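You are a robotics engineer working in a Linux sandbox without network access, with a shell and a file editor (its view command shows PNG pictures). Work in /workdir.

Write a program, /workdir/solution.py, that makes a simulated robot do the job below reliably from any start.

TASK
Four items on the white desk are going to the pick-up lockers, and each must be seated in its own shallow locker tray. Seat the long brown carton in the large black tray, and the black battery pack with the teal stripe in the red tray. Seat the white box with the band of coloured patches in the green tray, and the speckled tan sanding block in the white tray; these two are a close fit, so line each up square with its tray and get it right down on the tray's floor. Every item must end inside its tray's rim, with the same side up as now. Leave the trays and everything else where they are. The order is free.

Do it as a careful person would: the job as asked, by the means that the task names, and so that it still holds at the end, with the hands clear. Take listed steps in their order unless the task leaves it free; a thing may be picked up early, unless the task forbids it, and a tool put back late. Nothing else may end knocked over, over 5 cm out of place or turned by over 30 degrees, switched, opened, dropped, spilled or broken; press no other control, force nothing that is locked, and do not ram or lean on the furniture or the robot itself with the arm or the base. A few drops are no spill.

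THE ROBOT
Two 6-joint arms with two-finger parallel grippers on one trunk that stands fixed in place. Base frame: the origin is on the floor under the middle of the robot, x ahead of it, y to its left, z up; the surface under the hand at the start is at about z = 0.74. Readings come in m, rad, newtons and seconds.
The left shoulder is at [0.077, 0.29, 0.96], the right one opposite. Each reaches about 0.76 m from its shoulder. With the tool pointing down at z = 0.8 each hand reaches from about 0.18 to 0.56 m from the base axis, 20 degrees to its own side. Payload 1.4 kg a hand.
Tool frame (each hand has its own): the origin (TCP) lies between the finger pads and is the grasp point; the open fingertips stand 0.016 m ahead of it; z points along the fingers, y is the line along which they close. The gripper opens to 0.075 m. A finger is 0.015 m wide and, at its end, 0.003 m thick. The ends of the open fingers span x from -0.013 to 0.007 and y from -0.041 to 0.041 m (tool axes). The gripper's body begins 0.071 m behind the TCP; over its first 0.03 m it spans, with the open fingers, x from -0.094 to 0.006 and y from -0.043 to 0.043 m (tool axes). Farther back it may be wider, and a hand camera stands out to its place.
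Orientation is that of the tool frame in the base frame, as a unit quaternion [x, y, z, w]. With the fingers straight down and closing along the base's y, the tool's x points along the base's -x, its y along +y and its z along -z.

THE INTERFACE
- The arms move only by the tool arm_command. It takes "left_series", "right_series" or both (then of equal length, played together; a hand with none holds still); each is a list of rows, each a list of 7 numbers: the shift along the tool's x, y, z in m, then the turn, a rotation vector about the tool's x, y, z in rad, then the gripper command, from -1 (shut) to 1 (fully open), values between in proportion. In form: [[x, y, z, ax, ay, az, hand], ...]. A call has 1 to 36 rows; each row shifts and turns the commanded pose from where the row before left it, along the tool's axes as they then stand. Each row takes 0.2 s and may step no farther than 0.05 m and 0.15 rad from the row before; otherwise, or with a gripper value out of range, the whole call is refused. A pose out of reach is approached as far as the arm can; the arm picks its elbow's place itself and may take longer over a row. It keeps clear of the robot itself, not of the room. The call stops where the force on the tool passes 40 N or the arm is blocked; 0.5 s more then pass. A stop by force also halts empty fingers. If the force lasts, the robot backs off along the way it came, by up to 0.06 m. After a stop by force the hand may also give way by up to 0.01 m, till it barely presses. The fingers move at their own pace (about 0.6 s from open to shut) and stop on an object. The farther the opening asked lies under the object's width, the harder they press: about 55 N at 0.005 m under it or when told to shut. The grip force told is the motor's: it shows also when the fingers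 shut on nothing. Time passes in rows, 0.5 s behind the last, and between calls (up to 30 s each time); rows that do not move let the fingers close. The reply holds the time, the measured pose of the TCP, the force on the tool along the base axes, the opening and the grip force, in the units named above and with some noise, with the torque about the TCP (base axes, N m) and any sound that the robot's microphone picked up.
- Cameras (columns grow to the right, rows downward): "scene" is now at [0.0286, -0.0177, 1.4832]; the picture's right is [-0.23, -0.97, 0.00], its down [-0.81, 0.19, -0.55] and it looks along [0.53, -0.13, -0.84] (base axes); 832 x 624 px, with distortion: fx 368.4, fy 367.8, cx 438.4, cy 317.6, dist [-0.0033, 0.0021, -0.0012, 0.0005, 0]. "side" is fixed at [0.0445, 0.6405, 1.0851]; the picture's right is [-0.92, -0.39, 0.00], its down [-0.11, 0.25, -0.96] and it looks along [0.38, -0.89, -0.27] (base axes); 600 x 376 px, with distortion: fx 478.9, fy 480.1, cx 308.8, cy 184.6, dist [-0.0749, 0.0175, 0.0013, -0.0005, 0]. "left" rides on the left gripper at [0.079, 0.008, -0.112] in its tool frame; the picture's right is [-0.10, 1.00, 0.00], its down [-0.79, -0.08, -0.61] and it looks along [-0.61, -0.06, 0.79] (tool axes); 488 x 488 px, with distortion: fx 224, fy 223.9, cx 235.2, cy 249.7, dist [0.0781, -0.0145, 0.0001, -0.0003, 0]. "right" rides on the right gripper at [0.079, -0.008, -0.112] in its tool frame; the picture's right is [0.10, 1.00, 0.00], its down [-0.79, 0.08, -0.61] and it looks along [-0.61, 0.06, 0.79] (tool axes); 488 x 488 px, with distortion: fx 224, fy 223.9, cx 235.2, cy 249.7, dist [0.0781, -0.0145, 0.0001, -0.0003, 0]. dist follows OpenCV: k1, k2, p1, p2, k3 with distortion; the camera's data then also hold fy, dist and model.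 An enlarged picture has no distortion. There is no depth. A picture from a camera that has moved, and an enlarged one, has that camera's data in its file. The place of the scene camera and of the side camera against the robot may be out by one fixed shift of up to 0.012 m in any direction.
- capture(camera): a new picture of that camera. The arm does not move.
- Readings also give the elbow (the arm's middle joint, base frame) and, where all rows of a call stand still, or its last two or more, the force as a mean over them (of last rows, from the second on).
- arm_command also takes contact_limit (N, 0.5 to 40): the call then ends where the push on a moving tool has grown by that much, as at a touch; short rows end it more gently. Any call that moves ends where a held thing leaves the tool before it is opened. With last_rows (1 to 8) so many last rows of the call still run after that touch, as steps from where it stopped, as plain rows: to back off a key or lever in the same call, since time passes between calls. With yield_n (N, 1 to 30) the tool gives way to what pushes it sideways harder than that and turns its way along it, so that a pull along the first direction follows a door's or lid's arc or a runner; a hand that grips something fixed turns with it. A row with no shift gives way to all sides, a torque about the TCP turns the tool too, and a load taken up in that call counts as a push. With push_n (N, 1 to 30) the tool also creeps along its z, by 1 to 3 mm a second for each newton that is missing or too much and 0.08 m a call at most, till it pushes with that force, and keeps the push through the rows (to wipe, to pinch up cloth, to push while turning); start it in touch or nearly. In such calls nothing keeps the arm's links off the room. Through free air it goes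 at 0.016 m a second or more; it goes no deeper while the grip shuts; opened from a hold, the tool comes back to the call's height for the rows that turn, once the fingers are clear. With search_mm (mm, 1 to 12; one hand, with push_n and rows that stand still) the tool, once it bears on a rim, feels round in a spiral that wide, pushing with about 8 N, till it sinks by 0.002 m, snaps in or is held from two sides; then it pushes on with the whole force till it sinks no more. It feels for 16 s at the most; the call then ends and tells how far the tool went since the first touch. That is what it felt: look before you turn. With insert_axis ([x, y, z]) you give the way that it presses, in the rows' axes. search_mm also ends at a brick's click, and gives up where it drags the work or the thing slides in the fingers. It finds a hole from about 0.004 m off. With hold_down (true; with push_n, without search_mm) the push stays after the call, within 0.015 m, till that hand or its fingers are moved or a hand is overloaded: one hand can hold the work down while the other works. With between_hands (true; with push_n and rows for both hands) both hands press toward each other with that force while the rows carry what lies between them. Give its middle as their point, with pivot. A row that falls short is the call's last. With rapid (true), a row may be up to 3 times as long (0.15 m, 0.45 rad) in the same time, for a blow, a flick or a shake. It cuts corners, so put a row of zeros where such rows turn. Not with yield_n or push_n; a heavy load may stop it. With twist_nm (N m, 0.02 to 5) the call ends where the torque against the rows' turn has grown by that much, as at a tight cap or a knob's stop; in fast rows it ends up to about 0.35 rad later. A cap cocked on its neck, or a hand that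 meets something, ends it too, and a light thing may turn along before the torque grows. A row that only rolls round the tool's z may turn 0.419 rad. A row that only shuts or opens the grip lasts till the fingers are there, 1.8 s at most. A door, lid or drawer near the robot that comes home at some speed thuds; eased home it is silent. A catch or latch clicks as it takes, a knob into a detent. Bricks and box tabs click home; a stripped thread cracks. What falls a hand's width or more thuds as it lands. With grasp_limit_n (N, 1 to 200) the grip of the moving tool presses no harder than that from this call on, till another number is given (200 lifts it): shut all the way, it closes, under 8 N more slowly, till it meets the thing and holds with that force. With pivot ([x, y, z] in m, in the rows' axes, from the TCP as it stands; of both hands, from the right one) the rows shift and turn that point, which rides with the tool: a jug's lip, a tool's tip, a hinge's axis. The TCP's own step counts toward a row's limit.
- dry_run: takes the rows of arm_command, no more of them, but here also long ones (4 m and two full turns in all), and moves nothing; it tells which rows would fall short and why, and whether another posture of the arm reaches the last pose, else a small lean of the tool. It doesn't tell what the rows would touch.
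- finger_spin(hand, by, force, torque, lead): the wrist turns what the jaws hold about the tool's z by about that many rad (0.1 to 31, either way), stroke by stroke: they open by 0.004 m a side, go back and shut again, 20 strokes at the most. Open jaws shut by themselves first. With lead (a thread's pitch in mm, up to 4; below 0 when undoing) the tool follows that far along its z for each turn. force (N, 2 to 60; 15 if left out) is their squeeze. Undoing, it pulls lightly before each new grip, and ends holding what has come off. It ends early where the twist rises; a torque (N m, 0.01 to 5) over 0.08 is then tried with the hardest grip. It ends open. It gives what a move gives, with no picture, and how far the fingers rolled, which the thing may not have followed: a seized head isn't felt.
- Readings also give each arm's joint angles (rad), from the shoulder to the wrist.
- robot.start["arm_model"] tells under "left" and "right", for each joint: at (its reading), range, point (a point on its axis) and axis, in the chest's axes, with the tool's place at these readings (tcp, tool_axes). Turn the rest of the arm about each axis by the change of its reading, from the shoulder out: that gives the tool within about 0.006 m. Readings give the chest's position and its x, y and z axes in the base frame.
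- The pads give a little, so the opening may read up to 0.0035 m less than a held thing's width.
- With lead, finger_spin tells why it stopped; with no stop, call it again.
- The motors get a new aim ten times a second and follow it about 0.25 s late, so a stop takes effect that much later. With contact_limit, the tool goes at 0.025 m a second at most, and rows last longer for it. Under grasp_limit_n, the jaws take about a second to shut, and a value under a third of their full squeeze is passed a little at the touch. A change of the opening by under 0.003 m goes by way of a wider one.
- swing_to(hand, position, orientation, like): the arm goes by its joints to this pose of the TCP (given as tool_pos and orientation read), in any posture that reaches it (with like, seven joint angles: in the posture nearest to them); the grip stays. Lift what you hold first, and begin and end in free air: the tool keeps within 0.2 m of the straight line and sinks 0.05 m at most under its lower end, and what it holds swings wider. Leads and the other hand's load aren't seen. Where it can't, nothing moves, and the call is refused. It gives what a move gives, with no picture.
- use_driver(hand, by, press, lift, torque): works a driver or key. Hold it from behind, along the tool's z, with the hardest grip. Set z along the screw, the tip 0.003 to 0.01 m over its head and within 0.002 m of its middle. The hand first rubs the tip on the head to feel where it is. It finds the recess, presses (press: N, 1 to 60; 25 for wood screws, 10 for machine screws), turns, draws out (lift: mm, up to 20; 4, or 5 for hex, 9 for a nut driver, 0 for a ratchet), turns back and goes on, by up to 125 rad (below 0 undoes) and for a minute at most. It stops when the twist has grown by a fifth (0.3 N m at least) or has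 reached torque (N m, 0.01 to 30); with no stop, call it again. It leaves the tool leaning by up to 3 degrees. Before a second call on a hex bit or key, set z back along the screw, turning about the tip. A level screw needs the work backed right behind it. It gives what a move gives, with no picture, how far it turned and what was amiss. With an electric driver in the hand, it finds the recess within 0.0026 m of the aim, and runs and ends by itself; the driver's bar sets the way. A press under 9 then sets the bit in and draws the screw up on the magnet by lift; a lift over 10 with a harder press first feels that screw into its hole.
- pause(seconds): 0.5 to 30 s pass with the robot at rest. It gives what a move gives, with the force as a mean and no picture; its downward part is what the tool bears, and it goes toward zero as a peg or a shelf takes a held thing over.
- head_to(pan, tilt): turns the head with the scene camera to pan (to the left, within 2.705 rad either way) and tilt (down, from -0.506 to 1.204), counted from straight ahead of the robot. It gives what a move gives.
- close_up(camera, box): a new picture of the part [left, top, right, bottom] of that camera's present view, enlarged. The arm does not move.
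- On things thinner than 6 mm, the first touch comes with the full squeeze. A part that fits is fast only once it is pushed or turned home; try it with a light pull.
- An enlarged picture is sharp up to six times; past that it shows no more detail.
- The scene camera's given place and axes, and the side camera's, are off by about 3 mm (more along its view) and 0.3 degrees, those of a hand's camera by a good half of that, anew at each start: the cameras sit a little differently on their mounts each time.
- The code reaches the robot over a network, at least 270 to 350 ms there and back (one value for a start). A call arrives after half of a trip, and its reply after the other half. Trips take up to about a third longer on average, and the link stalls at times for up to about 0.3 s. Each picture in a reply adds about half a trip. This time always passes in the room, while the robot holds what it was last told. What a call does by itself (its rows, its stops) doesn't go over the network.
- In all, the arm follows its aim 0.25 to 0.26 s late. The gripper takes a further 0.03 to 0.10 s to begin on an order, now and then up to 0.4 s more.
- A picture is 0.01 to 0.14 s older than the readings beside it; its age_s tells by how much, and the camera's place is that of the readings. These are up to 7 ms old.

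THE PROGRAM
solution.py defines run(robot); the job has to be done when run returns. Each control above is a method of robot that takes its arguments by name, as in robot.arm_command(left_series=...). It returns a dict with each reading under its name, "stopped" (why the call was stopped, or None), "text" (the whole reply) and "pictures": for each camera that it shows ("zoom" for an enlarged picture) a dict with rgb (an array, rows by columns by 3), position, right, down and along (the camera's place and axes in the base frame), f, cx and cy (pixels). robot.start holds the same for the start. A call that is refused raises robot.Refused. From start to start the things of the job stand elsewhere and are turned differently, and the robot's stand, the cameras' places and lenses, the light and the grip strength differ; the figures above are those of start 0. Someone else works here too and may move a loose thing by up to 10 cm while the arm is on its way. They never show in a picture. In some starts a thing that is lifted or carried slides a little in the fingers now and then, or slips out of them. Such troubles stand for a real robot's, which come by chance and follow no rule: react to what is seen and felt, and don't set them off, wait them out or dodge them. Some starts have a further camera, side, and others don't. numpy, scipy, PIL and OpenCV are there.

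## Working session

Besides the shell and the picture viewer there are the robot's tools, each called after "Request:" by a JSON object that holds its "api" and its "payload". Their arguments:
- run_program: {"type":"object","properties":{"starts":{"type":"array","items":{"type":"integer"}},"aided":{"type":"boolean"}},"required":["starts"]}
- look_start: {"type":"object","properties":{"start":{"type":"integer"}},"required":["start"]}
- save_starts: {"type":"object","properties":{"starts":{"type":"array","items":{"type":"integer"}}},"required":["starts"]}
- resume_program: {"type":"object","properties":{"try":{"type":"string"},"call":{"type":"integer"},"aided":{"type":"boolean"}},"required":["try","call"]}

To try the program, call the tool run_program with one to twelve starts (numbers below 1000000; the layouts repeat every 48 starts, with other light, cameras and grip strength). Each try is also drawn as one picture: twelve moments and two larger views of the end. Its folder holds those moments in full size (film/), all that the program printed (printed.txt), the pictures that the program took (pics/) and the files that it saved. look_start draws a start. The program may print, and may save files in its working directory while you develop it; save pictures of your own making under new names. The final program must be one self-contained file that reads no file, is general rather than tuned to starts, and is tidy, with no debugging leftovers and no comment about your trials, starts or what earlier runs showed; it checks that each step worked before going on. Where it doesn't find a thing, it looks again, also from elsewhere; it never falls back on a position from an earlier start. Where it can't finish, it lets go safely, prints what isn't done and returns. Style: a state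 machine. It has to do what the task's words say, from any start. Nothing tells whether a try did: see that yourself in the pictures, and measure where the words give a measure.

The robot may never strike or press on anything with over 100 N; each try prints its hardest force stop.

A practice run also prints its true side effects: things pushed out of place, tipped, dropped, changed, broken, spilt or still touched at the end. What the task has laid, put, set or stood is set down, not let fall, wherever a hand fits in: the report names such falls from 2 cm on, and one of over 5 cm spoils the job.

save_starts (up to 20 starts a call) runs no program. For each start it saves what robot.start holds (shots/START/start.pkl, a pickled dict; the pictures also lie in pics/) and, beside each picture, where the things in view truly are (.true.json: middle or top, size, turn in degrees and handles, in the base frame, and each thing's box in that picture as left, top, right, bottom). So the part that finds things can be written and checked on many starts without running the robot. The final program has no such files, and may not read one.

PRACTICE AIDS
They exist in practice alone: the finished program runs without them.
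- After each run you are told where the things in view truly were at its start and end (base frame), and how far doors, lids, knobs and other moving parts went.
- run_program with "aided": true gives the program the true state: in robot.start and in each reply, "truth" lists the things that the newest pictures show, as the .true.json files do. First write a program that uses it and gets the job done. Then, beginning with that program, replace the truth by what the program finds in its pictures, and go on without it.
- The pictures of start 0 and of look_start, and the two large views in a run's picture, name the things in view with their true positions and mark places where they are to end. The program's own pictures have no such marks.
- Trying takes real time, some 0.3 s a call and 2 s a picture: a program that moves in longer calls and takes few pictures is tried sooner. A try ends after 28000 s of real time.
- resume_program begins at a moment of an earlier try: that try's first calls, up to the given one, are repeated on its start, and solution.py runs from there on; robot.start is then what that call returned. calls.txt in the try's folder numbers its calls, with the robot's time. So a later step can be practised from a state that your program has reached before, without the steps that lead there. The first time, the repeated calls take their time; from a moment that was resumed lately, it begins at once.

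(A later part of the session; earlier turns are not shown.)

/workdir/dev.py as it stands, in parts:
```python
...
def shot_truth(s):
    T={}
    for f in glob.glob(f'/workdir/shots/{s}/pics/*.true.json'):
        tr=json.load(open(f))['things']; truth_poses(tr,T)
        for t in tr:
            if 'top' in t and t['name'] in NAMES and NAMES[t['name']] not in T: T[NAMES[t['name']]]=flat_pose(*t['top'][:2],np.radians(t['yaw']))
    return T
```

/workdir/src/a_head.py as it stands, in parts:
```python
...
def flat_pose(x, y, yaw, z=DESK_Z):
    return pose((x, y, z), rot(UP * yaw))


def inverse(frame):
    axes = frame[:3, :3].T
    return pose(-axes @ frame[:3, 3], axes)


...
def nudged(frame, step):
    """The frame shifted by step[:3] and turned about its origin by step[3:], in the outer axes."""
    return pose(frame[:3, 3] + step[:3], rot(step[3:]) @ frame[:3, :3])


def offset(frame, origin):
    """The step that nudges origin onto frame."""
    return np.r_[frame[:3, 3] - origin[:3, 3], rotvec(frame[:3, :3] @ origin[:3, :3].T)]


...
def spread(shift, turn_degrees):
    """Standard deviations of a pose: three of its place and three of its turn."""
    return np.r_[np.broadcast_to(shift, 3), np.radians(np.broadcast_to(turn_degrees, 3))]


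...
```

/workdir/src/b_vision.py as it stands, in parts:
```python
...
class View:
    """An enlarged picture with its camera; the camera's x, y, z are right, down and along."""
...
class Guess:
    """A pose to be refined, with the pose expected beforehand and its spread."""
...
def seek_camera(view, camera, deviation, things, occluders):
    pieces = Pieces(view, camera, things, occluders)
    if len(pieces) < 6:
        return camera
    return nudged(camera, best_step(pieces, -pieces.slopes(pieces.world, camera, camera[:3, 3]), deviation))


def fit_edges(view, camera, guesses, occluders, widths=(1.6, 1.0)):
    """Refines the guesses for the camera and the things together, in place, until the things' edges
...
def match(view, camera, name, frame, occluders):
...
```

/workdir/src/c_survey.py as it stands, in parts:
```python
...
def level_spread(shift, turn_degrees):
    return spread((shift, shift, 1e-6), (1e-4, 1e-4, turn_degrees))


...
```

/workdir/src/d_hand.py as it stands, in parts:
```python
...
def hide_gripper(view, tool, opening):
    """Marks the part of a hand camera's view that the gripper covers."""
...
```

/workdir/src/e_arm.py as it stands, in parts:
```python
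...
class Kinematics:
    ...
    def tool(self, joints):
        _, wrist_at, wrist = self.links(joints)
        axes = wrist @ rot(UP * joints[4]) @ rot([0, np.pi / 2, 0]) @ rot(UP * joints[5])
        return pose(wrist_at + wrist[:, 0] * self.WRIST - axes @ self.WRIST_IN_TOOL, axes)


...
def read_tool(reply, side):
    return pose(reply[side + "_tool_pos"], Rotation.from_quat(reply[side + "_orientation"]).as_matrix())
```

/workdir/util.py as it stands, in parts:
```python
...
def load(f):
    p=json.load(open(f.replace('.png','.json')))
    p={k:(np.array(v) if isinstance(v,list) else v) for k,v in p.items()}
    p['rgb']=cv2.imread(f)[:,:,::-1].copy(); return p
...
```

```bash
cd /workdir; cut -c1-260 runs/005_start3/out.txt; cat > t5.py <<'E'
from dev import *
d=pickle.load(open('shots/3/start.pkl','rb'))
L=pickle.load(open('runs/005_start3/log.pkl','rb')); T=shot_truth(3); T['red tray']=flat_pose(0.673,-0.016,np.radians(133))
p=d['pictures']['left']; mount=inverse(read_tool(d,'left'))@View(p).camera
cv2.imwrite('v/a.png',L[0]['pic']['rgb'][:,:,::-1])
for l in L[1:]:
    v=View(l['pic']); tool=v.camera@inverse(mount); hide_gripper(v,tool,0.075); best=None
    for a in (0,-4,4,-8):
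        c0=nudged(tool,np.r_[0,0,0,0,np.radians(a),0])@mount
        cam=seek_camera(v,c0,spread(.008,2.5),T,{}); cam=seek_camera(v,cam,spread(.004,1.2),T,{})
        g=Guess(cam,spread(.02,6),v.camera); G={n:Guess(p,level_spread(.0004,.3)) for n,p in T.items()}
        fit_edges(v,g,G,{}); T2={n:k.pose for n,k in G.items()}
        ms=[match(v,g.pose,n,p,T2) for n,p in T2.items()]; tot=sum(m.edges*m.count for m in ms)/sum(m.count for m in ms)
        if best is None or tot>best[0]: best=(tot,g.pose)
    e=offset(best[1]@inverse(mount),tool)
    print(l['tag'],tool[:3,3],(e[:3]*1000).round(1),np.degrees(e[3:]).round(1),round(best[0],2),(offset(tool,read_tool(l['read'],'left'))[:3]*1000).round(1))
E
python3 t5.py
```

```text
fold 3.1 mm [-0.43 -1.85  1.59] dq [ 0.29  0.32 -0.49  0.25 -0.94  0.01] [1.0, 1.1, 2.0] 
[]
park 5.3 mm [0.02 0.2  2.29] dq [ 0.04 -0.03 -0.4   0.1   0.1  -0.29] [0.4, -2.7, 0.6] 
fold 8.6 mm [-1.54  0.84  0.49] dq [-0.03  0.02 -0.32  0.59 -0.04 -0.31] [2.0, 1.7, 3.5] 
[]
park 10.8 mm [-0.58  0.5   0.59] dq [-0.73  0.14 -0.28  0.33  1.03 -0.55] [-0.8, -3.2, 0.0] 
move 17.3 mm [1.4 1.4 2.1] dq [ 0.11  0.05 -0.6   0.45  0.31  0.34] [-3.1, 1.2, -0.6] 
  wait 18.7 mm [1.4 1.3 2.1] dq [ 0.1   0.06 -0.62  0.46  0.31  0.33] [-2.5, 1.6, -0.5] 
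  wait 20.6 mm [1.4 1.3 2.1] dq [ 0.1   0.06 -0.62  0.46  0.31  0.33] [-4.4, 2.3, -0.4] 
  wait 22.1 mm [1.4 1.2 2.1] dq [ 0.09  0.08 -0.64  0.47  0.31  0.32] [-3.1, 2.2, -0.4] 
  wait 23.4 mm [1.4 1.2 2.1] dq [ 0.09  0.08 -0.64  0.47  0.31  0.32] [-1.5, 1.7, 0.5] 
move 25.5 mm [-3.  -0.8 -1.5] dq [-0.29  0.66 -0.87  0.98  0.25 -0.52] [-3.8, 1.7, -0.5] 
  wait 26.8 mm [ -7.1   1.5 -15. ] dq [-0.27  2.75 -1.58  1.65  0.25 -0.4 ] [6.5, -3.0, -1.5] 
  wait 28.7 mm [ -2.   -0.6 -10.4] dq [-0.22  2.83 -3.09  1.55  0.25 -0.45] [6.1, -2.8, -1.4] 
  wait 30.1 mm [ -3.1  -0.1 -11.6] dq [-0.26  2.51 -2.13  1.21  0.35 -0.49] [5.7, -3.2, -0.5] 
  wait 31.4 mm [ -3.1   0.  -11.6] dq [-0.25  2.44 -1.98  1.13  0.35 -0.48] [5.6, -3.1, -1.2] 
move 34.0 mm [4.4 0.2 3. ] dq [ 0.21 -1.87  1.91 -2.64  0.28  0.22] [-5.9, 4.2, -0.5] stopped in row 3 (left hand): the arm was blocked; the commanded pose is now the measured one
  wait 35.5 mm [1.3 2.1 0.5] dq [ 0.24 -1.35  1.82 -1.9   0.27  0.24] [-6.1, 3.6, -0.5] 
  wait 37.5 mm [3.5 0.8 1.9] dq [ 0.24 -1.3   1.36 -1.9   0.24  0.24] [-6.9, 4.5, -0.4] 
  wait 38.9 mm [3.5 0.7 1.9] dq [ 0.23 -1.29  1.34 -1.89  0.24  0.23] [-6.1, 3.4, 0.0] 
  wait 40.3 mm [3.6 0.7 1.9] dq [ 0.24 -1.27  1.31 -1.88  0.24  0.24] [-6.4, 3.2, -0.5] 
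move 42.9 mm [ 0.8 -0.3  8.3] dq [-0.06 -1.04  0.34 -0.14  0.28 -0.12] [-8.4, 3.5, 0.3] 
  wait 44.3 mm [ 0.9 -0.3  8.4] dq [-0.06 -0.96  0.17 -0.01  0.28 -0.13] [-3.0, 0.8, 0.8] 
  wait 46.3 mm [ 0.9 -0.2  8.3] dq [-0.05 -0.98  0.22 -0.04  0.28 -0.13] [-2.7, 1.2, 0.8] 
  wait 47.7 mm [ 0.9 -0.3  8.2] dq [-0.06 -1.    0.3  -0.13  0.28 -0.11] [-1.8, 2.1, 0.5] 
  wait 49.1 mm [ 0.9 -0.3  8.2] dq [-0.06 -0.96  0.21 -0.05  0.28 -0.13] [-3.2, 1.9, 1.5] 
move 51.7 mm [ 5.5  1.9 -2.6] dq [ 0.36  0.33 -0.08 -1.    0.54  0.7 ] [1.2, -0.2, -0.8] 
  wait 53.2 mm [ 5.1  1.5 -2.5] dq [ 0.28  0.29 -0.03 -1.    0.54  0.63] [3.4, -0.8, -1.3] 
  wait 55.1 mm [ 5.1  1.5 -2.5] dq [ 0.28  0.29 -0.03 -1.    0.54  0.63] [3.7, -1.3, -0.9] 
  wait 56.5 mm [ 5.   1.4 -2.5] dq [ 0.26  0.28 -0.02 -1.01  0.55  0.61] [3.5, -1.0, -1.6] 
  wait 57.8 mm [ 5.   1.4 -2.5] dq [ 0.26  0.28 -0.02 -1.01  0.55  0.61] [2.5, -1.9, -0.3] 
step 0 2 59.5 mm [ 3.1  2.4 -2.4] dq [ 0.27  0.05  0.37 -0.91  0.53  0.5 ] [-2.3, 1.6, -0.1] 
step 0 2 60.6 mm [ 2.4  1.7 -1. ] dq [ 0.13 -0.35  0.66 -1.05  0.54  0.36] [-2.1, 1.0, -0.6] 
step 0 2 61.7 mm [3.  1.1 1.1] dq [ 0.14 -0.64  0.58 -1.    0.45  0.26] [-3.6, 2.1, -0.2] 
step 0 2 62.8 mm [2.9 0.4 2. ] dq [ 0.03 -0.75  0.53 -0.94  0.51  0.15] [-4.6, 1.7, -1.3] 
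step 0 -2 63.9 mm [4.8 0.2 1.9] dq [ 0.13 -0.36 -0.08 -0.72  0.51  0.25] [-2.1, 0.7, 0.4] 
step 0 -2 64.9 mm [4.6 0.8 1.1] dq [ 0.16 -0.25 -0.05 -0.7   0.55  0.4 ] [2.1, -1.3, 0.5] 
step 0 -2 66.1 mm [5.2 0.9 0.1] dq [ 0.21  0.17 -0.47 -0.45  0.54  0.56] [3.3, -1.7, 0.4] 
step 0 -2 67.3 mm [ 4.5  1.8 -1.6] dq [ 0.28  0.56 -0.61 -0.18  0.52  0.63] [7.4, -2.8, 0.0] 
step 1 2 69.0 mm [ 3.   1.8 -3.5] dq [ 0.2   0.66 -0.28 -0.36  0.51  0.43] [3.6, -2.5, -0.6] 
step 1 2 70.1 mm [ 2.9  0.7 -3.3] dq [ 0.06  0.73 -0.44 -0.27  0.51  0.18] [3.4, -1.3, -0.4] 
step 1 2 71.2 mm [ 2.8  0.4 -3.4] dq [ 0.04  0.61 -0.23 -0.52  0.47  0.15] [6.2, -4.1, -0.5] 
step 1 2 72.3 mm [ 2.9  0.6 -3. ] dq [ 0.07  0.58 -0.27 -0.44  0.47  0.18] [4.9, -3.1, -0.7] 
step 1 -2 73.3 mm [ 2.7  2.3 -3. ] dq [ 0.23  0.42 -0.01 -0.49  0.57  0.34] [-0.4, -1.0, -1.4] 
step 1 -2 74.4 mm [ 2.4  3.2 -3.1] dq [ 0.35  0.24  0.3  -0.68  0.47  0.58] [-1.5, 0.5, -0.6] 
step 1 -2 75.5 mm [ 2.9  4.  -2.1] dq [ 0.45  0.08  0.29 -0.61  0.52  0.79] [2.6, -0.1, -0.8] 
step 1 -2 76.7 mm [ 2.2  4.3 -2.2] dq [ 0.43 -0.07  0.57 -0.73  0.52  0.78] [-2.4, 1.2, -0.1] 
step 2 2 78.3 mm [ 2.2  3.9 -3.8] dq [ 0.38  0.09  0.69 -1.01  0.52  0.73] [-1.5, 1.6, -1.0] 
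step 2 2 79.5 mm [ 2.4  4.  -4.5] dq [ 0.41  0.17  0.73 -1.14  0.52  0.76] [0.6, 1.4, -1.2] 
step 2 2 80.5 mm [ 2.5  3.4 -5.5] dq [ 0.34  0.32  0.73 -1.28  0.52  0.69] [0.0, 0.0, -2.2] 
step 2 2 81.8 mm [ 2.9  3.3 -5.4] dq [ 0.34  0.53  0.38 -0.99  0.57  0.68] [-4.9, 4.2, -1.6] 
step 2 -2 82.9 mm [ 3.7  2.5 -2.9] dq [ 0.29  0.34  0.05 -0.72  0.58  0.64] [1.8, -0.1, -0.6] 
step 2 -2 84.0 mm [ 4.1  2.5 -1. ] dq [ 0.36  0.22 -0.22 -0.39  0.48  0.71] [2.2, -0.6, 0.3] 
step 2 -2 85.1 mm [4.9 1.8 0.6] dq [ 0.32  0.08 -0.42 -0.31  0.49  0.67] [1.4, -0.3, 0.2] 
step 2 -2 86.2 mm [5.2 2.4 1.6] dq [ 0.41 -0.11 -0.37 -0.26  0.54  0.64] [1.7, -1.1, 1.9] 
far 89.5 mm [-108.9    3.2  -14.4] dq [-3.73 -6.03  9.31 -3.47  0.45 -3.95] [-3.7, 0.3, -0.7] 
[('stopped', None), ('t', 89.5), ('left hand out of reach, approached as far as the arm can', 'row 4 (row 4: joint 4 at its end (1 is at the shoulder); short by 0.03 m and 0.0 rad)'), ("left joints allow a turn about the tool's z of", [0.175, -1.571]), ('head 
back 91.4 mm [-100.3   -0.9  -16.2] dq [ -7.95 -19.22  32.95 -16.08   0.26  -7.61] [1.0, 1.4, -0.9] 
[('stopped', None), ('t', 91.4), ("left joints allow a turn about the tool's z of", [2.793, -1.396]), ('head pan, tilt', [0.002, 1.021]), ('stops so far', 1), ('pictures', {})]
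w0 [0.4016 0.1013 0.922 ] [-2.9 -9.1  3.5] [-0.8 -4.1 -1.1] 0.63 [ 0.2 -0.  -0.1]
w3 [0.4016 0.1011 0.922 ] [-2.9 -8.9  3.4] [-0.9 -4.2 -1.1] 0.64 [ 0.2 -0.1 -0.1]
w0 [0.4774 0.0695 0.8396] [-11.1 -15.4 -17.9] [-1.2 -6.  -4.2] 0.17 [ 4.5 -2.   4.6]
w3 [0.4768 0.07   0.8383] [-14.9  -2.8  -1.5] [-1.2 -3.9 -1.3] 0.62 [-0.1  0.  -0.1]
w0 [0.3715 0.1022 0.8504] [ 3.3 10.8  3.4] [-1.8 -6.8  2.7] 0.21 [ 0.2  0.1 -0.1]
w3 [0.374  0.1008 0.8521] [-3.2 -8.1  3.7] [-1.5 -4.  -1.1] 0.6 [0.4 0.1 0.2]
w0 [0.5815 0.0496 0.8685] [-6.3 -6.  11.2] [-1.4 -3.3 -1.3] 0.57 [ 0.6 -0.1  0.1]
w3 [0.5815 0.0496 0.8683] [-6.3 -5.8 11.1] [-1.3 -3.3 -1.2] 0.58 [ 0.6 -0.1  0.1]
w0 [0.3754 0.1016 0.8474] [-2.2 -7.   3.3] [-1.9 -3.9 -1.3] 0.61 [ 0.3  0.1 -0.1]
w3 [0.3752 0.1016 0.8475] [-2.4 -7.   3.1] [-1.9 -3.9 -1.3] 0.62 [ 0.2  0.2 -0. ]
step [0.3747 0.1019 0.8482] [-2.5 -7.3  2.7] [-1.6 -3.9 -1.2] 0.62 [ 0.2  0.1 -0.2]
step [0.3723 0.1047 0.8477] [-2.4 -6.8  3. ] [-1.9 -4.  -1.2] 0.62 [ 0.1  0.4 -0.1]
step [0.3752 0.1021 0.8513] [-2.6 -7.9  3.3] [-1.5 -4.  -1.2] 0.61 [ 0.  -0.3 -0.3]
```

View /workdir/v/a.png

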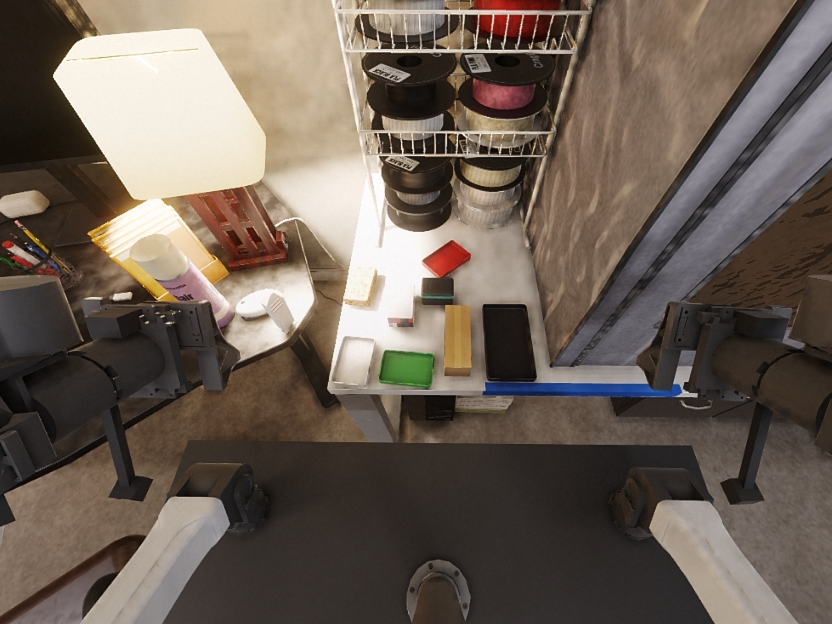

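```bash
cd /workdir && ls -la . src runs | head -80 && cat src/a_head.py
```

```text
.:
total 252
drwxr-xr-x  8 agent agent   4096 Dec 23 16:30 .
drwxr-xr-x 22 root  root    4096 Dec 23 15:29 ..
-rw-r--r--  1 agent agent   2166 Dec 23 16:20 dev.py
-rw-r--r--  1 agent agent   2754 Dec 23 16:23 exp1.py
-rw-r--r--  1 agent agent   1937 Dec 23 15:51 explib.py
-rw-r--r--  1 agent agent 139240 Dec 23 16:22 hand_fits.pkl
-rw-r--r--  1 agent agent   1382 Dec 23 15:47 kin.py
drwxr-xr-x  2 agent agent   4096 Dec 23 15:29 pics
drwxr-xr-x 11 agent agent   4096 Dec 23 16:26 runs
drwxr-xr-x 22 agent agent   4096 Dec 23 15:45 shots
-rw-r--r--  1 agent agent  32782 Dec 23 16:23 solution.py
drwxr-xr-x  2 agent agent   4096 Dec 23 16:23 src
drwxr-xr-x  3 agent agent   4096 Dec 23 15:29 start0
-rw-r--r--  1 agent agent    938 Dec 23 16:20 t1.py
-rw-r--r--  1 agent agent    754 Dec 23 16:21 t2.py
-rw-r--r--  1 agent agent   1473 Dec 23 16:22 t3.py
-rw-r--r--  1 agent agent    477 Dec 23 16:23 t4.py
-rw-r--r--  1 agent agent   1153 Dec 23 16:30 t5.py
-rw-r--r--  1 agent agent    791 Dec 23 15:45 tab.py
-rw-r--r--  1 agent agent    473 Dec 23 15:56 util.py
drwxr-xr-x  2 agent agent   4096 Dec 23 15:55 v

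runs:
total 44
drwxr-xr-x 11 agent agent 4096 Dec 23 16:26 .
drwxr-xr-x  8 agent agent 4096 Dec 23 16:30 ..
drwxr-xr-x  4 agent agent 4096 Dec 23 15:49 002_start0
drwxr-xr-x  4 agent agent 4096 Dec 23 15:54 003_start0
drwxr-xr-x  4 agent agent 4096 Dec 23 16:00 004_start0
drwxr-xr-x  4 agent agent 4096 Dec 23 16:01 004_start10
drwxr-xr-x  4 agent agent 4096 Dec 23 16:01 004_start13
drwxr-xr-x  4 agent agent 4096 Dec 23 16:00 004_start3
drwxr-xr-x  4 agent agent 4096 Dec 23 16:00 004_start5
drwxr-xr-x  4 agent agent 4096 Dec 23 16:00 004_start7
drwxr-xr-x  4 agent agent 4096 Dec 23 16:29 005_start3

src:
total 44
drwxr-xr-x 2 agent agent  4096 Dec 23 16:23 .
drwxr-xr-x 8 agent agent  4096 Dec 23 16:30 ..
-rw-r--r-- 1 agent agent  3318 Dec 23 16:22 a_head.py
-rw-r--r-- 1 agent agent 15984 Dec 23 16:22 b_vision.py
-rw-r--r-- 1 agent agent  5751 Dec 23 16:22 c_survey.py
-rw-r--r-- 1 agent agent  1245 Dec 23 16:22 d_hand.py
-rw-r--r-- 1 agent agent  3730 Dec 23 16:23 e_arm.py
"""Seat four items in their locker trays.

The head camera maps the desk.  A hand camera, matched against that map, tells where the hand
and the item in it truly are, and the arm is steered by it.  A state machine moves one item at
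a time and ends only when a last survey shows every item seated.
"""
import itertools
from dataclasses import dataclass, replace

import cv2
import numpy as np
from scipy.spatial.transform import Rotation

DESK_Z = 0.74
TRAY_WALL = 0.003
TRAY_FLOOR = 0.004
UP = np.array([0.0, 0.0, 1.0])


@dataclass(frozen=True)
class Shape:
    """Length, width and height of a thing, the radii of its upright, upper and lower edges,
    and how far its colour tells it from its surroundings (0 to 1)."""
    size: tuple
    corner: float
    upper: float
    lower: float
    distinct: float
    hollow: bool = False


SHAPES = {
    "carton": Shape((0.160, 0.058, 0.052), 0.0005, 0.0005, 0.0005, 0.4),
    "battery": Shape((0.080, 0.056, 0.050), 0.006, 0.004, 0.004, 0.15),
    "white box": Shape((0.100, 0.060, 0.045), 0.001, 0.001, 0.001, 0.0),
    "sanding block": Shape((0.110, 0.062, 0.030), 0.003, 0.002, 0.002, 0.2),
    "black tray": Shape((0.200, 0.110, 0.020), 0.008, 0.0007, 0.003, 0.5, True),
    "red tray": Shape((0.120, 0.080, 0.016), 0.008, 0.0007, 0.003, 0.5, True),
    "green tray": Shape((0.120, 0.080, 0.016), 0.008, 0.0007, 0.003, 0.5, True),
    "white tray": Shape((0.120, 0.080, 0.016), 0.008, 0.0007, 0.003, 0.0, True),
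}
TRAY_OF = {"carton": "black tray", "white box": "green tray",
           "sanding block": "white tray", "battery": "red tray"}


# ---------------------------------------------------------------- poses (4 x 4 matrices)

def rot(vector):
    return Rotation.from_rotvec(vector).as_matrix()


def rotvec(matrix):
    return Rotation.from_matrix(matrix).as_rotvec()


def pose(position=(0, 0, 0), axes=None):
    result = np.eye(4)
    result[:3, 3] = position
    if axes is not None:
        result[:3, :3] = axes
    return result


def flat_pose(x, y, yaw, z=DESK_Z):
    return pose((x, y, z), rot(UP * yaw))


def inverse(frame):
    axes = frame[:3, :3].T
    return pose(-axes @ frame[:3, 3], axes)


def apply(frame, points):
    return np.asarray(points) @ frame[:3, :3].T + frame[:3, 3]


def shifted(frame, shift):
    return pose(frame[:3, 3] + shift, frame[:3, :3])


def nudged(frame, step):
    """The frame shifted by step[:3] and turned about its origin by step[3:], in the outer axes."""
    return pose(frame[:3, 3] + step[:3], rot(step[3:]) @ frame[:3, :3])


def offset(frame, origin):
    """The step that nudges origin onto frame."""
    return np.r_[frame[:3, 3] - origin[:3, 3], rotvec(frame[:3, :3] @ origin[:3, :3].T)]


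def yaw_of(frame):
    return np.arctan2(frame[1, 0], frame[0, 0])


def tilt_of(frame):
    return np.arccos(np.clip(frame[2, 2], -1, 1))


def fold(angle):
    """The angle between two unsigned directions, from -90 to 90 degrees."""
    return (angle + np.pi / 2) % np.pi - np.pi / 2


def spread(shift, turn_degrees):
    """Standard deviations of a pose: three of its place and three of its turn."""
    return np.r_[np.broadcast_to(shift, 3), np.radians(np.broadcast_to(turn_degrees, 3))]


def unit(vectors):
    return vectors / np.maximum(np.linalg.norm(vectors, axis=-1, keepdims=True), 1e-12)
```

```bash
cd /workdir && cat src/b_vision.py
```

```text
# ---------------------------------------------------------------- pictures and edge models

class View:
    """An enlarged picture with its camera; the camera's x, y, z are right, down and along."""

    def __init__(self, picture):
        self.rgb = np.ascontiguousarray(picture["rgb"]).astype(np.float32)
        self.smooth = cv2.GaussianBlur(self.rgb, (0, 0), 0.8)
        self.focal = float(picture["f"])
        self.centre = np.array([picture["cx"], picture["cy"]], float)
        axes = np.column_stack([picture["right"], picture["down"], picture["along"]])
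        self.camera = pose(picture["position"], Rotation.from_matrix(axes).as_matrix())
        self.hidden = np.zeros(self.rgb.shape[:2], np.uint8)
        self._colours = {}

    def project(self, points, camera=None):
        camera = self.camera if camera is None else camera
        local = (np.asarray(points) - camera[:3, 3]) @ camera[:3, :3]
        return self.centre + self.focal * local[..., :2] / np.maximum(local[..., 2:], 1e-3)

    def shows(self, pixels, border=3):
        height, width = self.hidden.shape
        u, v = np.rint(pixels).astype(int).T
        inside = (u >= border) & (u < width - border) & (v >= border) & (v < height - border)
        return inside & (self.hidden[np.clip(v, 0, height - 1), np.clip(u, 0, width - 1)] == 0)

    def colour(self, name):
        """How much each pixel looks like the named thing, from 0 to 1."""
        if not self._colours:
            self._colours = colour_maps(cv2.GaussianBlur(self.rgb, (0, 0), 1.5))
        return self._colours[name]


def ramp(values, low, high):
    return np.clip((values - low) / (high - low), 0, 1).astype(np.float32)


def colour_maps(rgb):
    """Colour likelihoods.  The light's tint is taken, for each brightness, from the pale pixels."""
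    top = rgb.max(axis=2)
    pale = rgb.min(axis=2) > 0.72 * top
    levels, tints = [], []
    for level in range(60, 256, 15):
        band = rgb[::2, ::2][(pale & (np.abs(top - level) < 12))[::2, ::2]]
        if len(band) > 150:
            levels.append(level)
            tints.append(np.median(band / band.max(axis=1, keepdims=True), axis=0))
    if levels:
        rgb = rgb / np.dstack([np.interp(top, levels, channel) for channel in np.transpose(tints)])
    red, green, blue = np.moveaxis(rgb.astype(np.float32), 2, 0)
    top = rgb.max(axis=2) + 8
    vivid = 1 - (rgb.min(axis=2) + 8) / top
    warmth = (red - blue) / top
    yellowish = ramp((green - blue) / (np.abs(red - blue) + 3), 0.15, 0.3) * ramp(red - green, -4, 2)
    white = ramp(vivid, 0.3, 0.15) * ramp(top, 50, 80) * ramp(red - blue, 30, 15)
    teal = ramp((np.minimum(green, blue * 1.25) - red) / top, 0.1, 0.25) * ramp((green - blue) / top, -0.1, 0)
    return {
        "carton": yellowish * ramp(warmth, 0.25, 0.4),
        "sanding block": yellowish * ramp(red - blue, 5, 14) * ramp(top, 90, 140),
        "battery": np.maximum(ramp(top, 200, 140) * ramp(vivid, 0.45, 0.3), teal),
        "white box": white,
        "black tray": ramp(top, 85, 55) * ramp(vivid, 0.5, 0.35),
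        "red tray": ramp((red - np.maximum(green, blue)) / top, 0.4, 0.55),
        "green tray": ramp((green - np.maximum(red, blue)) / top, 0.15, 0.3),
        "white tray": white,
        "teal": teal,
    }


def sample(image, pixels):
    grid = np.asarray(pixels, np.float32).reshape(-1, pixels.shape[-2], 2)
    values = cv2.remap(image, grid, None, cv2.INTER_LINEAR, borderMode=cv2.BORDER_REPLICATE)
    return values.reshape(pixels.shape[:-1] + image.shape[2:])


class EdgeModel:
    """Short pieces of a thing's straight edges, about the middle of its underside."""
    PIECE = 0.007

    def __init__(self, shape):
        half, height = np.array(shape.size[:2]) / 2, shape.size[2]
        edges = []
        for axis, sign in itertools.product((0, 1), (-1, 1)):
            out = sign * np.eye(3)[axis]
            reach = np.eye(3)[1 - axis] * (half[1 - axis] - shape.corner - 0.001)
            edges.append((out * half[axis] + UP * height, reach, UP, out, shape.upper, True))
            edges.append((out * half[axis], reach, -UP, out, shape.lower, True))
            if shape.hollow:
                edges.append((out * (half[axis] - TRAY_WALL) + UP * height, reach, UP, -out, shape.upper, False))
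        if not shape.hollow:
            for x, y in itertools.product((-1, 1), repeat=2):
                edges.append(((x * half[0], y * half[1], height / 2), UP * (height / 2 - shape.upper - 0.001),
                              (x, 0, 0), (0, y, 0), shape.corner, True))
        rows = []
        for side, (middle, reach, *rest) in enumerate(edges):
            count = round(2 * np.linalg.norm(reach) / self.PIECE)
            rows += [np.hstack([middle + reach * ((2 * k + 1) / count - 1), reach / count, *rest, side])
                     for k in range(count)]
        self.point, self.half_piece, self.face_a, self.face_b, self.radius, outer, side = np.split(
            np.array(rows), [3, 6, 9, 12, 13, 14], axis=1)
        self.distinct, self.side = outer[:, 0] * shape.distinct, side[:, 0].astype(int)
        grid = np.array(list(itertools.product(np.linspace(-0.8, 0.8, 7), np.linspace(-0.75, 0.75, 5))))
        self.face = np.c_[grid * half, np.full(len(grid), TRAY_FLOOR if shape.hollow else height)]

    def seen_from(self, eye):
        """Which pieces face the eye, where their rounded edges appear, how crisp they are,
        and how surely the thing's colour ends at them."""
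        sight = unit(eye - self.point)
        a = np.sum(sight * self.face_a, axis=1, keepdims=True)
        b = np.sum(sight * self.face_b, axis=1, keepdims=True)
        crease = (a > 0) & (b > 0)
        normal = unit(np.where(crease, self.face_a + self.face_b, np.abs(b) * self.face_a + np.abs(a) * self.face_b))
        points = self.point + self.radius * (normal - self.face_a - self.face_b)
        crisp = np.where(crease, 1 / (1 + (self.radius / 0.002) ** 2), 1.0)
        return ((a > 0) | (b > 0))[:, 0], points, crisp[:, 0], self.distinct * ~crease[:, 0]


MODELS = {name: EdgeModel(shape) for name, shape in SHAPES.items()}


def solids(name):
    """The boxes (low corner, high corner) that make up a thing."""
    length, width, height = SHAPES[name].size
    x, y, w = length / 2, width / 2, TRAY_WALL
    if not SHAPES[name].hollow:
        return [((-x, -y, 0), (x, y, height))]
    return [((-x, -y, 0), (w - x, y, height)), ((x - w, -y, 0), (x, y, height)),
            ((-x, -y, 0), (x, w - y, height)), ((-x, y - w, 0), (x, y, height))]


def covered(points, eye, things):
    """Which points lie behind one of the things (name: pose), seen from the eye."""
    result = np.zeros(len(points), bool)
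    for name, frame in things.items():
        local = inverse(frame)
        start, end = apply(local, points), apply(local, eye)
        way = np.where(np.abs(end - start) < 1e-9, 1e-9, end - start)
        grow = 0.0 if SHAPES[name].hollow else 0.0008
        for low, high in solids(name):
            a, b = (np.array(low) - grow - start) / way, (np.array(high) + grow - start) / way
            near, far = np.minimum(a, b).max(axis=1), np.maximum(a, b).min(axis=1)
            result |= (near < far) & (far > 0) & (near < 1)
    return result


class Pieces:
    """The edge pieces of some things (name: pose) that a view shows, and the picture's edges beside them."""

    def __init__(self, view, camera, things, occluders):
        parts = []
        everything = {**occluders, **things}
        for index, (name, frame) in enumerate(things.items()):
            model = MODELS[name]
            keep, points, crisp, distinct = model.seen_from(apply(inverse(frame), camera[:3, 3]))
            world = apply(frame, points)
            first, last = (view.project(apply(frame, points + s * model.half_piece), camera) for s in (-1, 1))
            keep &= view.shows(first) & view.shows(last) & (np.linalg.norm(last - first, axis=1) > 2)
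            keep &= (world - camera[:3, 3]) @ camera[:3, 2] > 0.02
            if keep.any():
                keep &= ~covered(world, camera[:3, 3], {n: f for n, f in everything.items() if n != name})
            normal = unit(last - first) @ np.array([[0.0, 1.0], [-1.0, 0.0]])
            middle = view.project(apply(frame, UP * SHAPES[name].size[2] / 2), camera)
            normal *= np.where(np.sum(normal * (first - middle), axis=1, keepdims=True) < 0, -1, 1)
            parts.append([part[keep] for part in (np.full(len(keep), index), points, world, crisp, distinct,
                                                  model.side, (last - first) / 2, normal)])
        (self.owner, self.points, self.world, self.crisp, self.distinct,
         self.side, self.tangent, self.normal) = map(np.concatenate, zip(*parts))
        self.pixels = view.project(self.world, camera)
        self.view, self.names = view, list(things)
        self.places = self.strength = None

    def __len__(self):
        return len(self.points)

    def search(self, reach):
        """Finds the edges within reach pixels across each piece: their places and strengths."""
        across = np.arange(-reach - 4, reach + 5, dtype=float)
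        along = np.linspace(-1, 1, 7)
        grid = (self.pixels[:, None, None] + along[:, None, None] * self.tangent[:, None, None]
                + across[:, None] * self.normal[:, None, None])
        profile = sample(self.view.smooth, grid).mean(axis=1)
        slope = (profile[:, 2:] - profile[:, :-2]) / 2
        size = np.sqrt(np.mean(slope ** 2, axis=2))
        sharp = np.sqrt(np.mean((slope[:, 3:-3] - (slope[:, :-6] + slope[:, 6:]) / 2) ** 2, axis=2))
        before, here, after = size[:, 2:-4], size[:, 3:-3], size[:, 4:-2]
        contrast = np.minimum(here, sharp) * ((here > before) & (here >= after))
        strength = contrast ** 2 / (contrast ** 2 + 1.0) * (0.55 + 0.45 * contrast / (contrast + 8))
        for index in np.unique(self.owner[self.distinct > 0]):
            own = self.owner == index
            colour = sample(self.view.colour(self.names[index]), grid[own, 3])
            ends_here = ramp(colour[:, 1:-7] - colour[:, 7:-1], 0.0, 0.5)
            strength[own] *= 1 - self.distinct[own, None] * (1 - ends_here)
        places = across[4:-4] + np.clip((after - before) / (2 * (2 * here - before - after) + 1e-6), -0.5, 0.5)
        best = np.argsort(-strength, axis=1)[:, :10]
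        self.places = np.take_along_axis(places, best, 1)
        self.strength = np.take_along_axis(strength, best, 1)

    def slopes(self, world, camera, origin):
        """Pixels that each piece moves across itself for a nudge of its thing about the origin."""
        local = apply(inverse(camera), world)
        depth = local[:, 2:]
        slope = np.c_[self.normal, -np.sum(self.normal * local[:, :2] / depth, axis=1)]
        slope = slope * self.view.focal / depth @ camera[:3, :3].T
        return np.c_[slope, np.cross(world - origin, slope)]


@dataclass
class Guess:
    """A pose to be refined, with the pose expected beforehand and its spread."""
    pose: np.ndarray
    spread: np.ndarray
    prior: np.ndarray = None

    def __post_init__(self):
        if self.prior is None:
            self.prior = self.pose


FIXED = spread(1e-6, 1e-4)


def best_step(pieces, slopes, deviation):
    """An annealed random search for the nudge that puts the most pieces on strong edges."""
    random = np.random.default_rng(0)
    typical = np.sqrt(np.mean((slopes * deviation) ** 2) * 6)
    reach = int(np.clip(3 * typical, 6, 50))
    pieces.search(reach)
    ticks = np.arange(-reach - 2, reach + 2.25, 0.5)
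    steps = random.normal(size=(2500, 6)) * deviation
    steps[0] = 0
    rows = np.arange(len(pieces))
    for width in np.geomspace(max(1.5, typical / 4), 1.1, 5):
        nearness = np.exp(-0.5 * ((ticks[:, None] - pieces.places[:, None]) / width) ** 2)
        table = ((pieces.strength[:, None] ** 2 * nearness).max(axis=2) * pieces.crisp[:, None]).astype(np.float32)
        table[:, [0, -1]] = 0
        columns = np.clip((steps @ slopes.T - ticks[0]) * 2 + 0.5, 0, len(ticks) - 1).astype(int)
        score = table[rows, columns].mean(axis=1) - 0.002 * np.sum((steps / deviation) ** 2, axis=1)
        parents = steps[np.argsort(-score)[:50]]
        firmness = slopes.T @ slopes / len(pieces) / (0.5 * width) ** 2 + np.diag(4 / deviation ** 2)
        scatter = np.linalg.inv(np.linalg.cholesky(firmness))
        steps = np.vstack([parents, np.repeat(parents, 24, axis=0) + random.normal(size=(1200, 6)) @ scatter])
    return parents[0]


def seek_thing(view, camera, name, frame, deviation, occluders):
    pieces = Pieces(view, camera, {name: frame}, occluders)
    if len(pieces) < 6:
        return frame
    return nudged(frame, best_step(pieces, pieces.slopes(pieces.world, camera, frame[:3, 3]), deviation))


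def seek_camera(view, camera, deviation, things, occluders):
    pieces = Pieces(view, camera, things, occluders)
    if len(pieces) < 6:
        return camera
    return nudged(camera, best_step(pieces, -pieces.slopes(pieces.world, camera, camera[:3, 3]), deviation))


def fit_edges(view, camera, guesses, occluders, widths=(1.6, 1.0)):
    """Refines the guesses for the camera and the things together, in place, until the things' edges
    lie on those of the picture.  widths: the blur (pixels) allowed in each round."""
    unknowns = [camera] + list(guesses.values())
    stiffness = np.concatenate([1 / guess.spread ** 2 for guess in unknowns])
    for width in widths:
        pieces = Pieces(view, camera.pose, {name: guess.pose for name, guess in guesses.items()}, occluders)
        if not len(pieces):
            return
        pieces.search(int(2.5 * width + 2))
        for _ in range(4):
            frames = np.array([guess.pose for guess in unknowns[1:]])[pieces.owner]
            world = np.einsum("nij,nj->ni", frames[:, :3, :3], pieces.points) + frames[:, :3, 3]
            moved = np.sum((view.project(world, camera.pose) - pieces.pixels) * pieces.normal, axis=1)
            misses = pieces.places - moved[:, None]
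            odds = pieces.strength ** 2 * np.exp(-0.5 * (misses / width) ** 2)
            total = odds.sum(axis=1) + 1e-12
            weight = pieces.crisp * total / (total + 0.08) / (width ** 2 + 0.5)
            rows = np.zeros((len(pieces), len(unknowns), 6))
            rows[:, 0] = -pieces.slopes(world, camera.pose, camera.pose[:3, 3])
            rows[np.arange(len(pieces)), pieces.owner + 1] = pieces.slopes(world, camera.pose, frames[:, :3, 3])
            rows = rows.reshape(len(pieces), -1)
            pull = stiffness * np.concatenate([offset(guess.prior, guess.pose) for guess in unknowns])
            pull += rows.T @ (weight * (odds * misses).sum(axis=1) / total)
            steps = np.linalg.solve(np.diag(stiffness) + rows.T @ (rows * weight[:, None]), pull)
            for guess, step in zip(unknowns, steps.reshape(-1, 6)):
                guess.pose = nudged(guess.pose, step)


@dataclass
class Match:
    """How well a thing fits a picture: the shares of its edges and of its colour that are found,
    and how many of its edge pieces are in sight."""
    edges: float
    colour: float
    count: float

    @property
    def score(self):
        return self.edges * min(1.0, 0.4 + self.colour)


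def match(view, camera, name, frame, occluders):
    pieces = Pieces(view, camera, {name: frame}, occluders)
    if len(pieces) < 4:
        return Match(0.0, 0.0, 0.0)
    pieces.search(4)
    found = (pieces.strength * np.exp(-0.5 * (pieces.places / 1.3) ** 2)).max(axis=1)
    world = apply(frame, MODELS[name].face)
    pixels = view.project(world, camera)
    free = view.shows(pixels) & ~covered(world, camera[:3, 3], {n: f for n, f in occluders.items() if n != name})
    colour = sample(view.colour(name), pixels[free]).mean() if free.sum() > 4 else 1.0
    return Match(float(np.average(found, weights=pieces.crisp)), float(colour), float(pieces.crisp.sum()))
```

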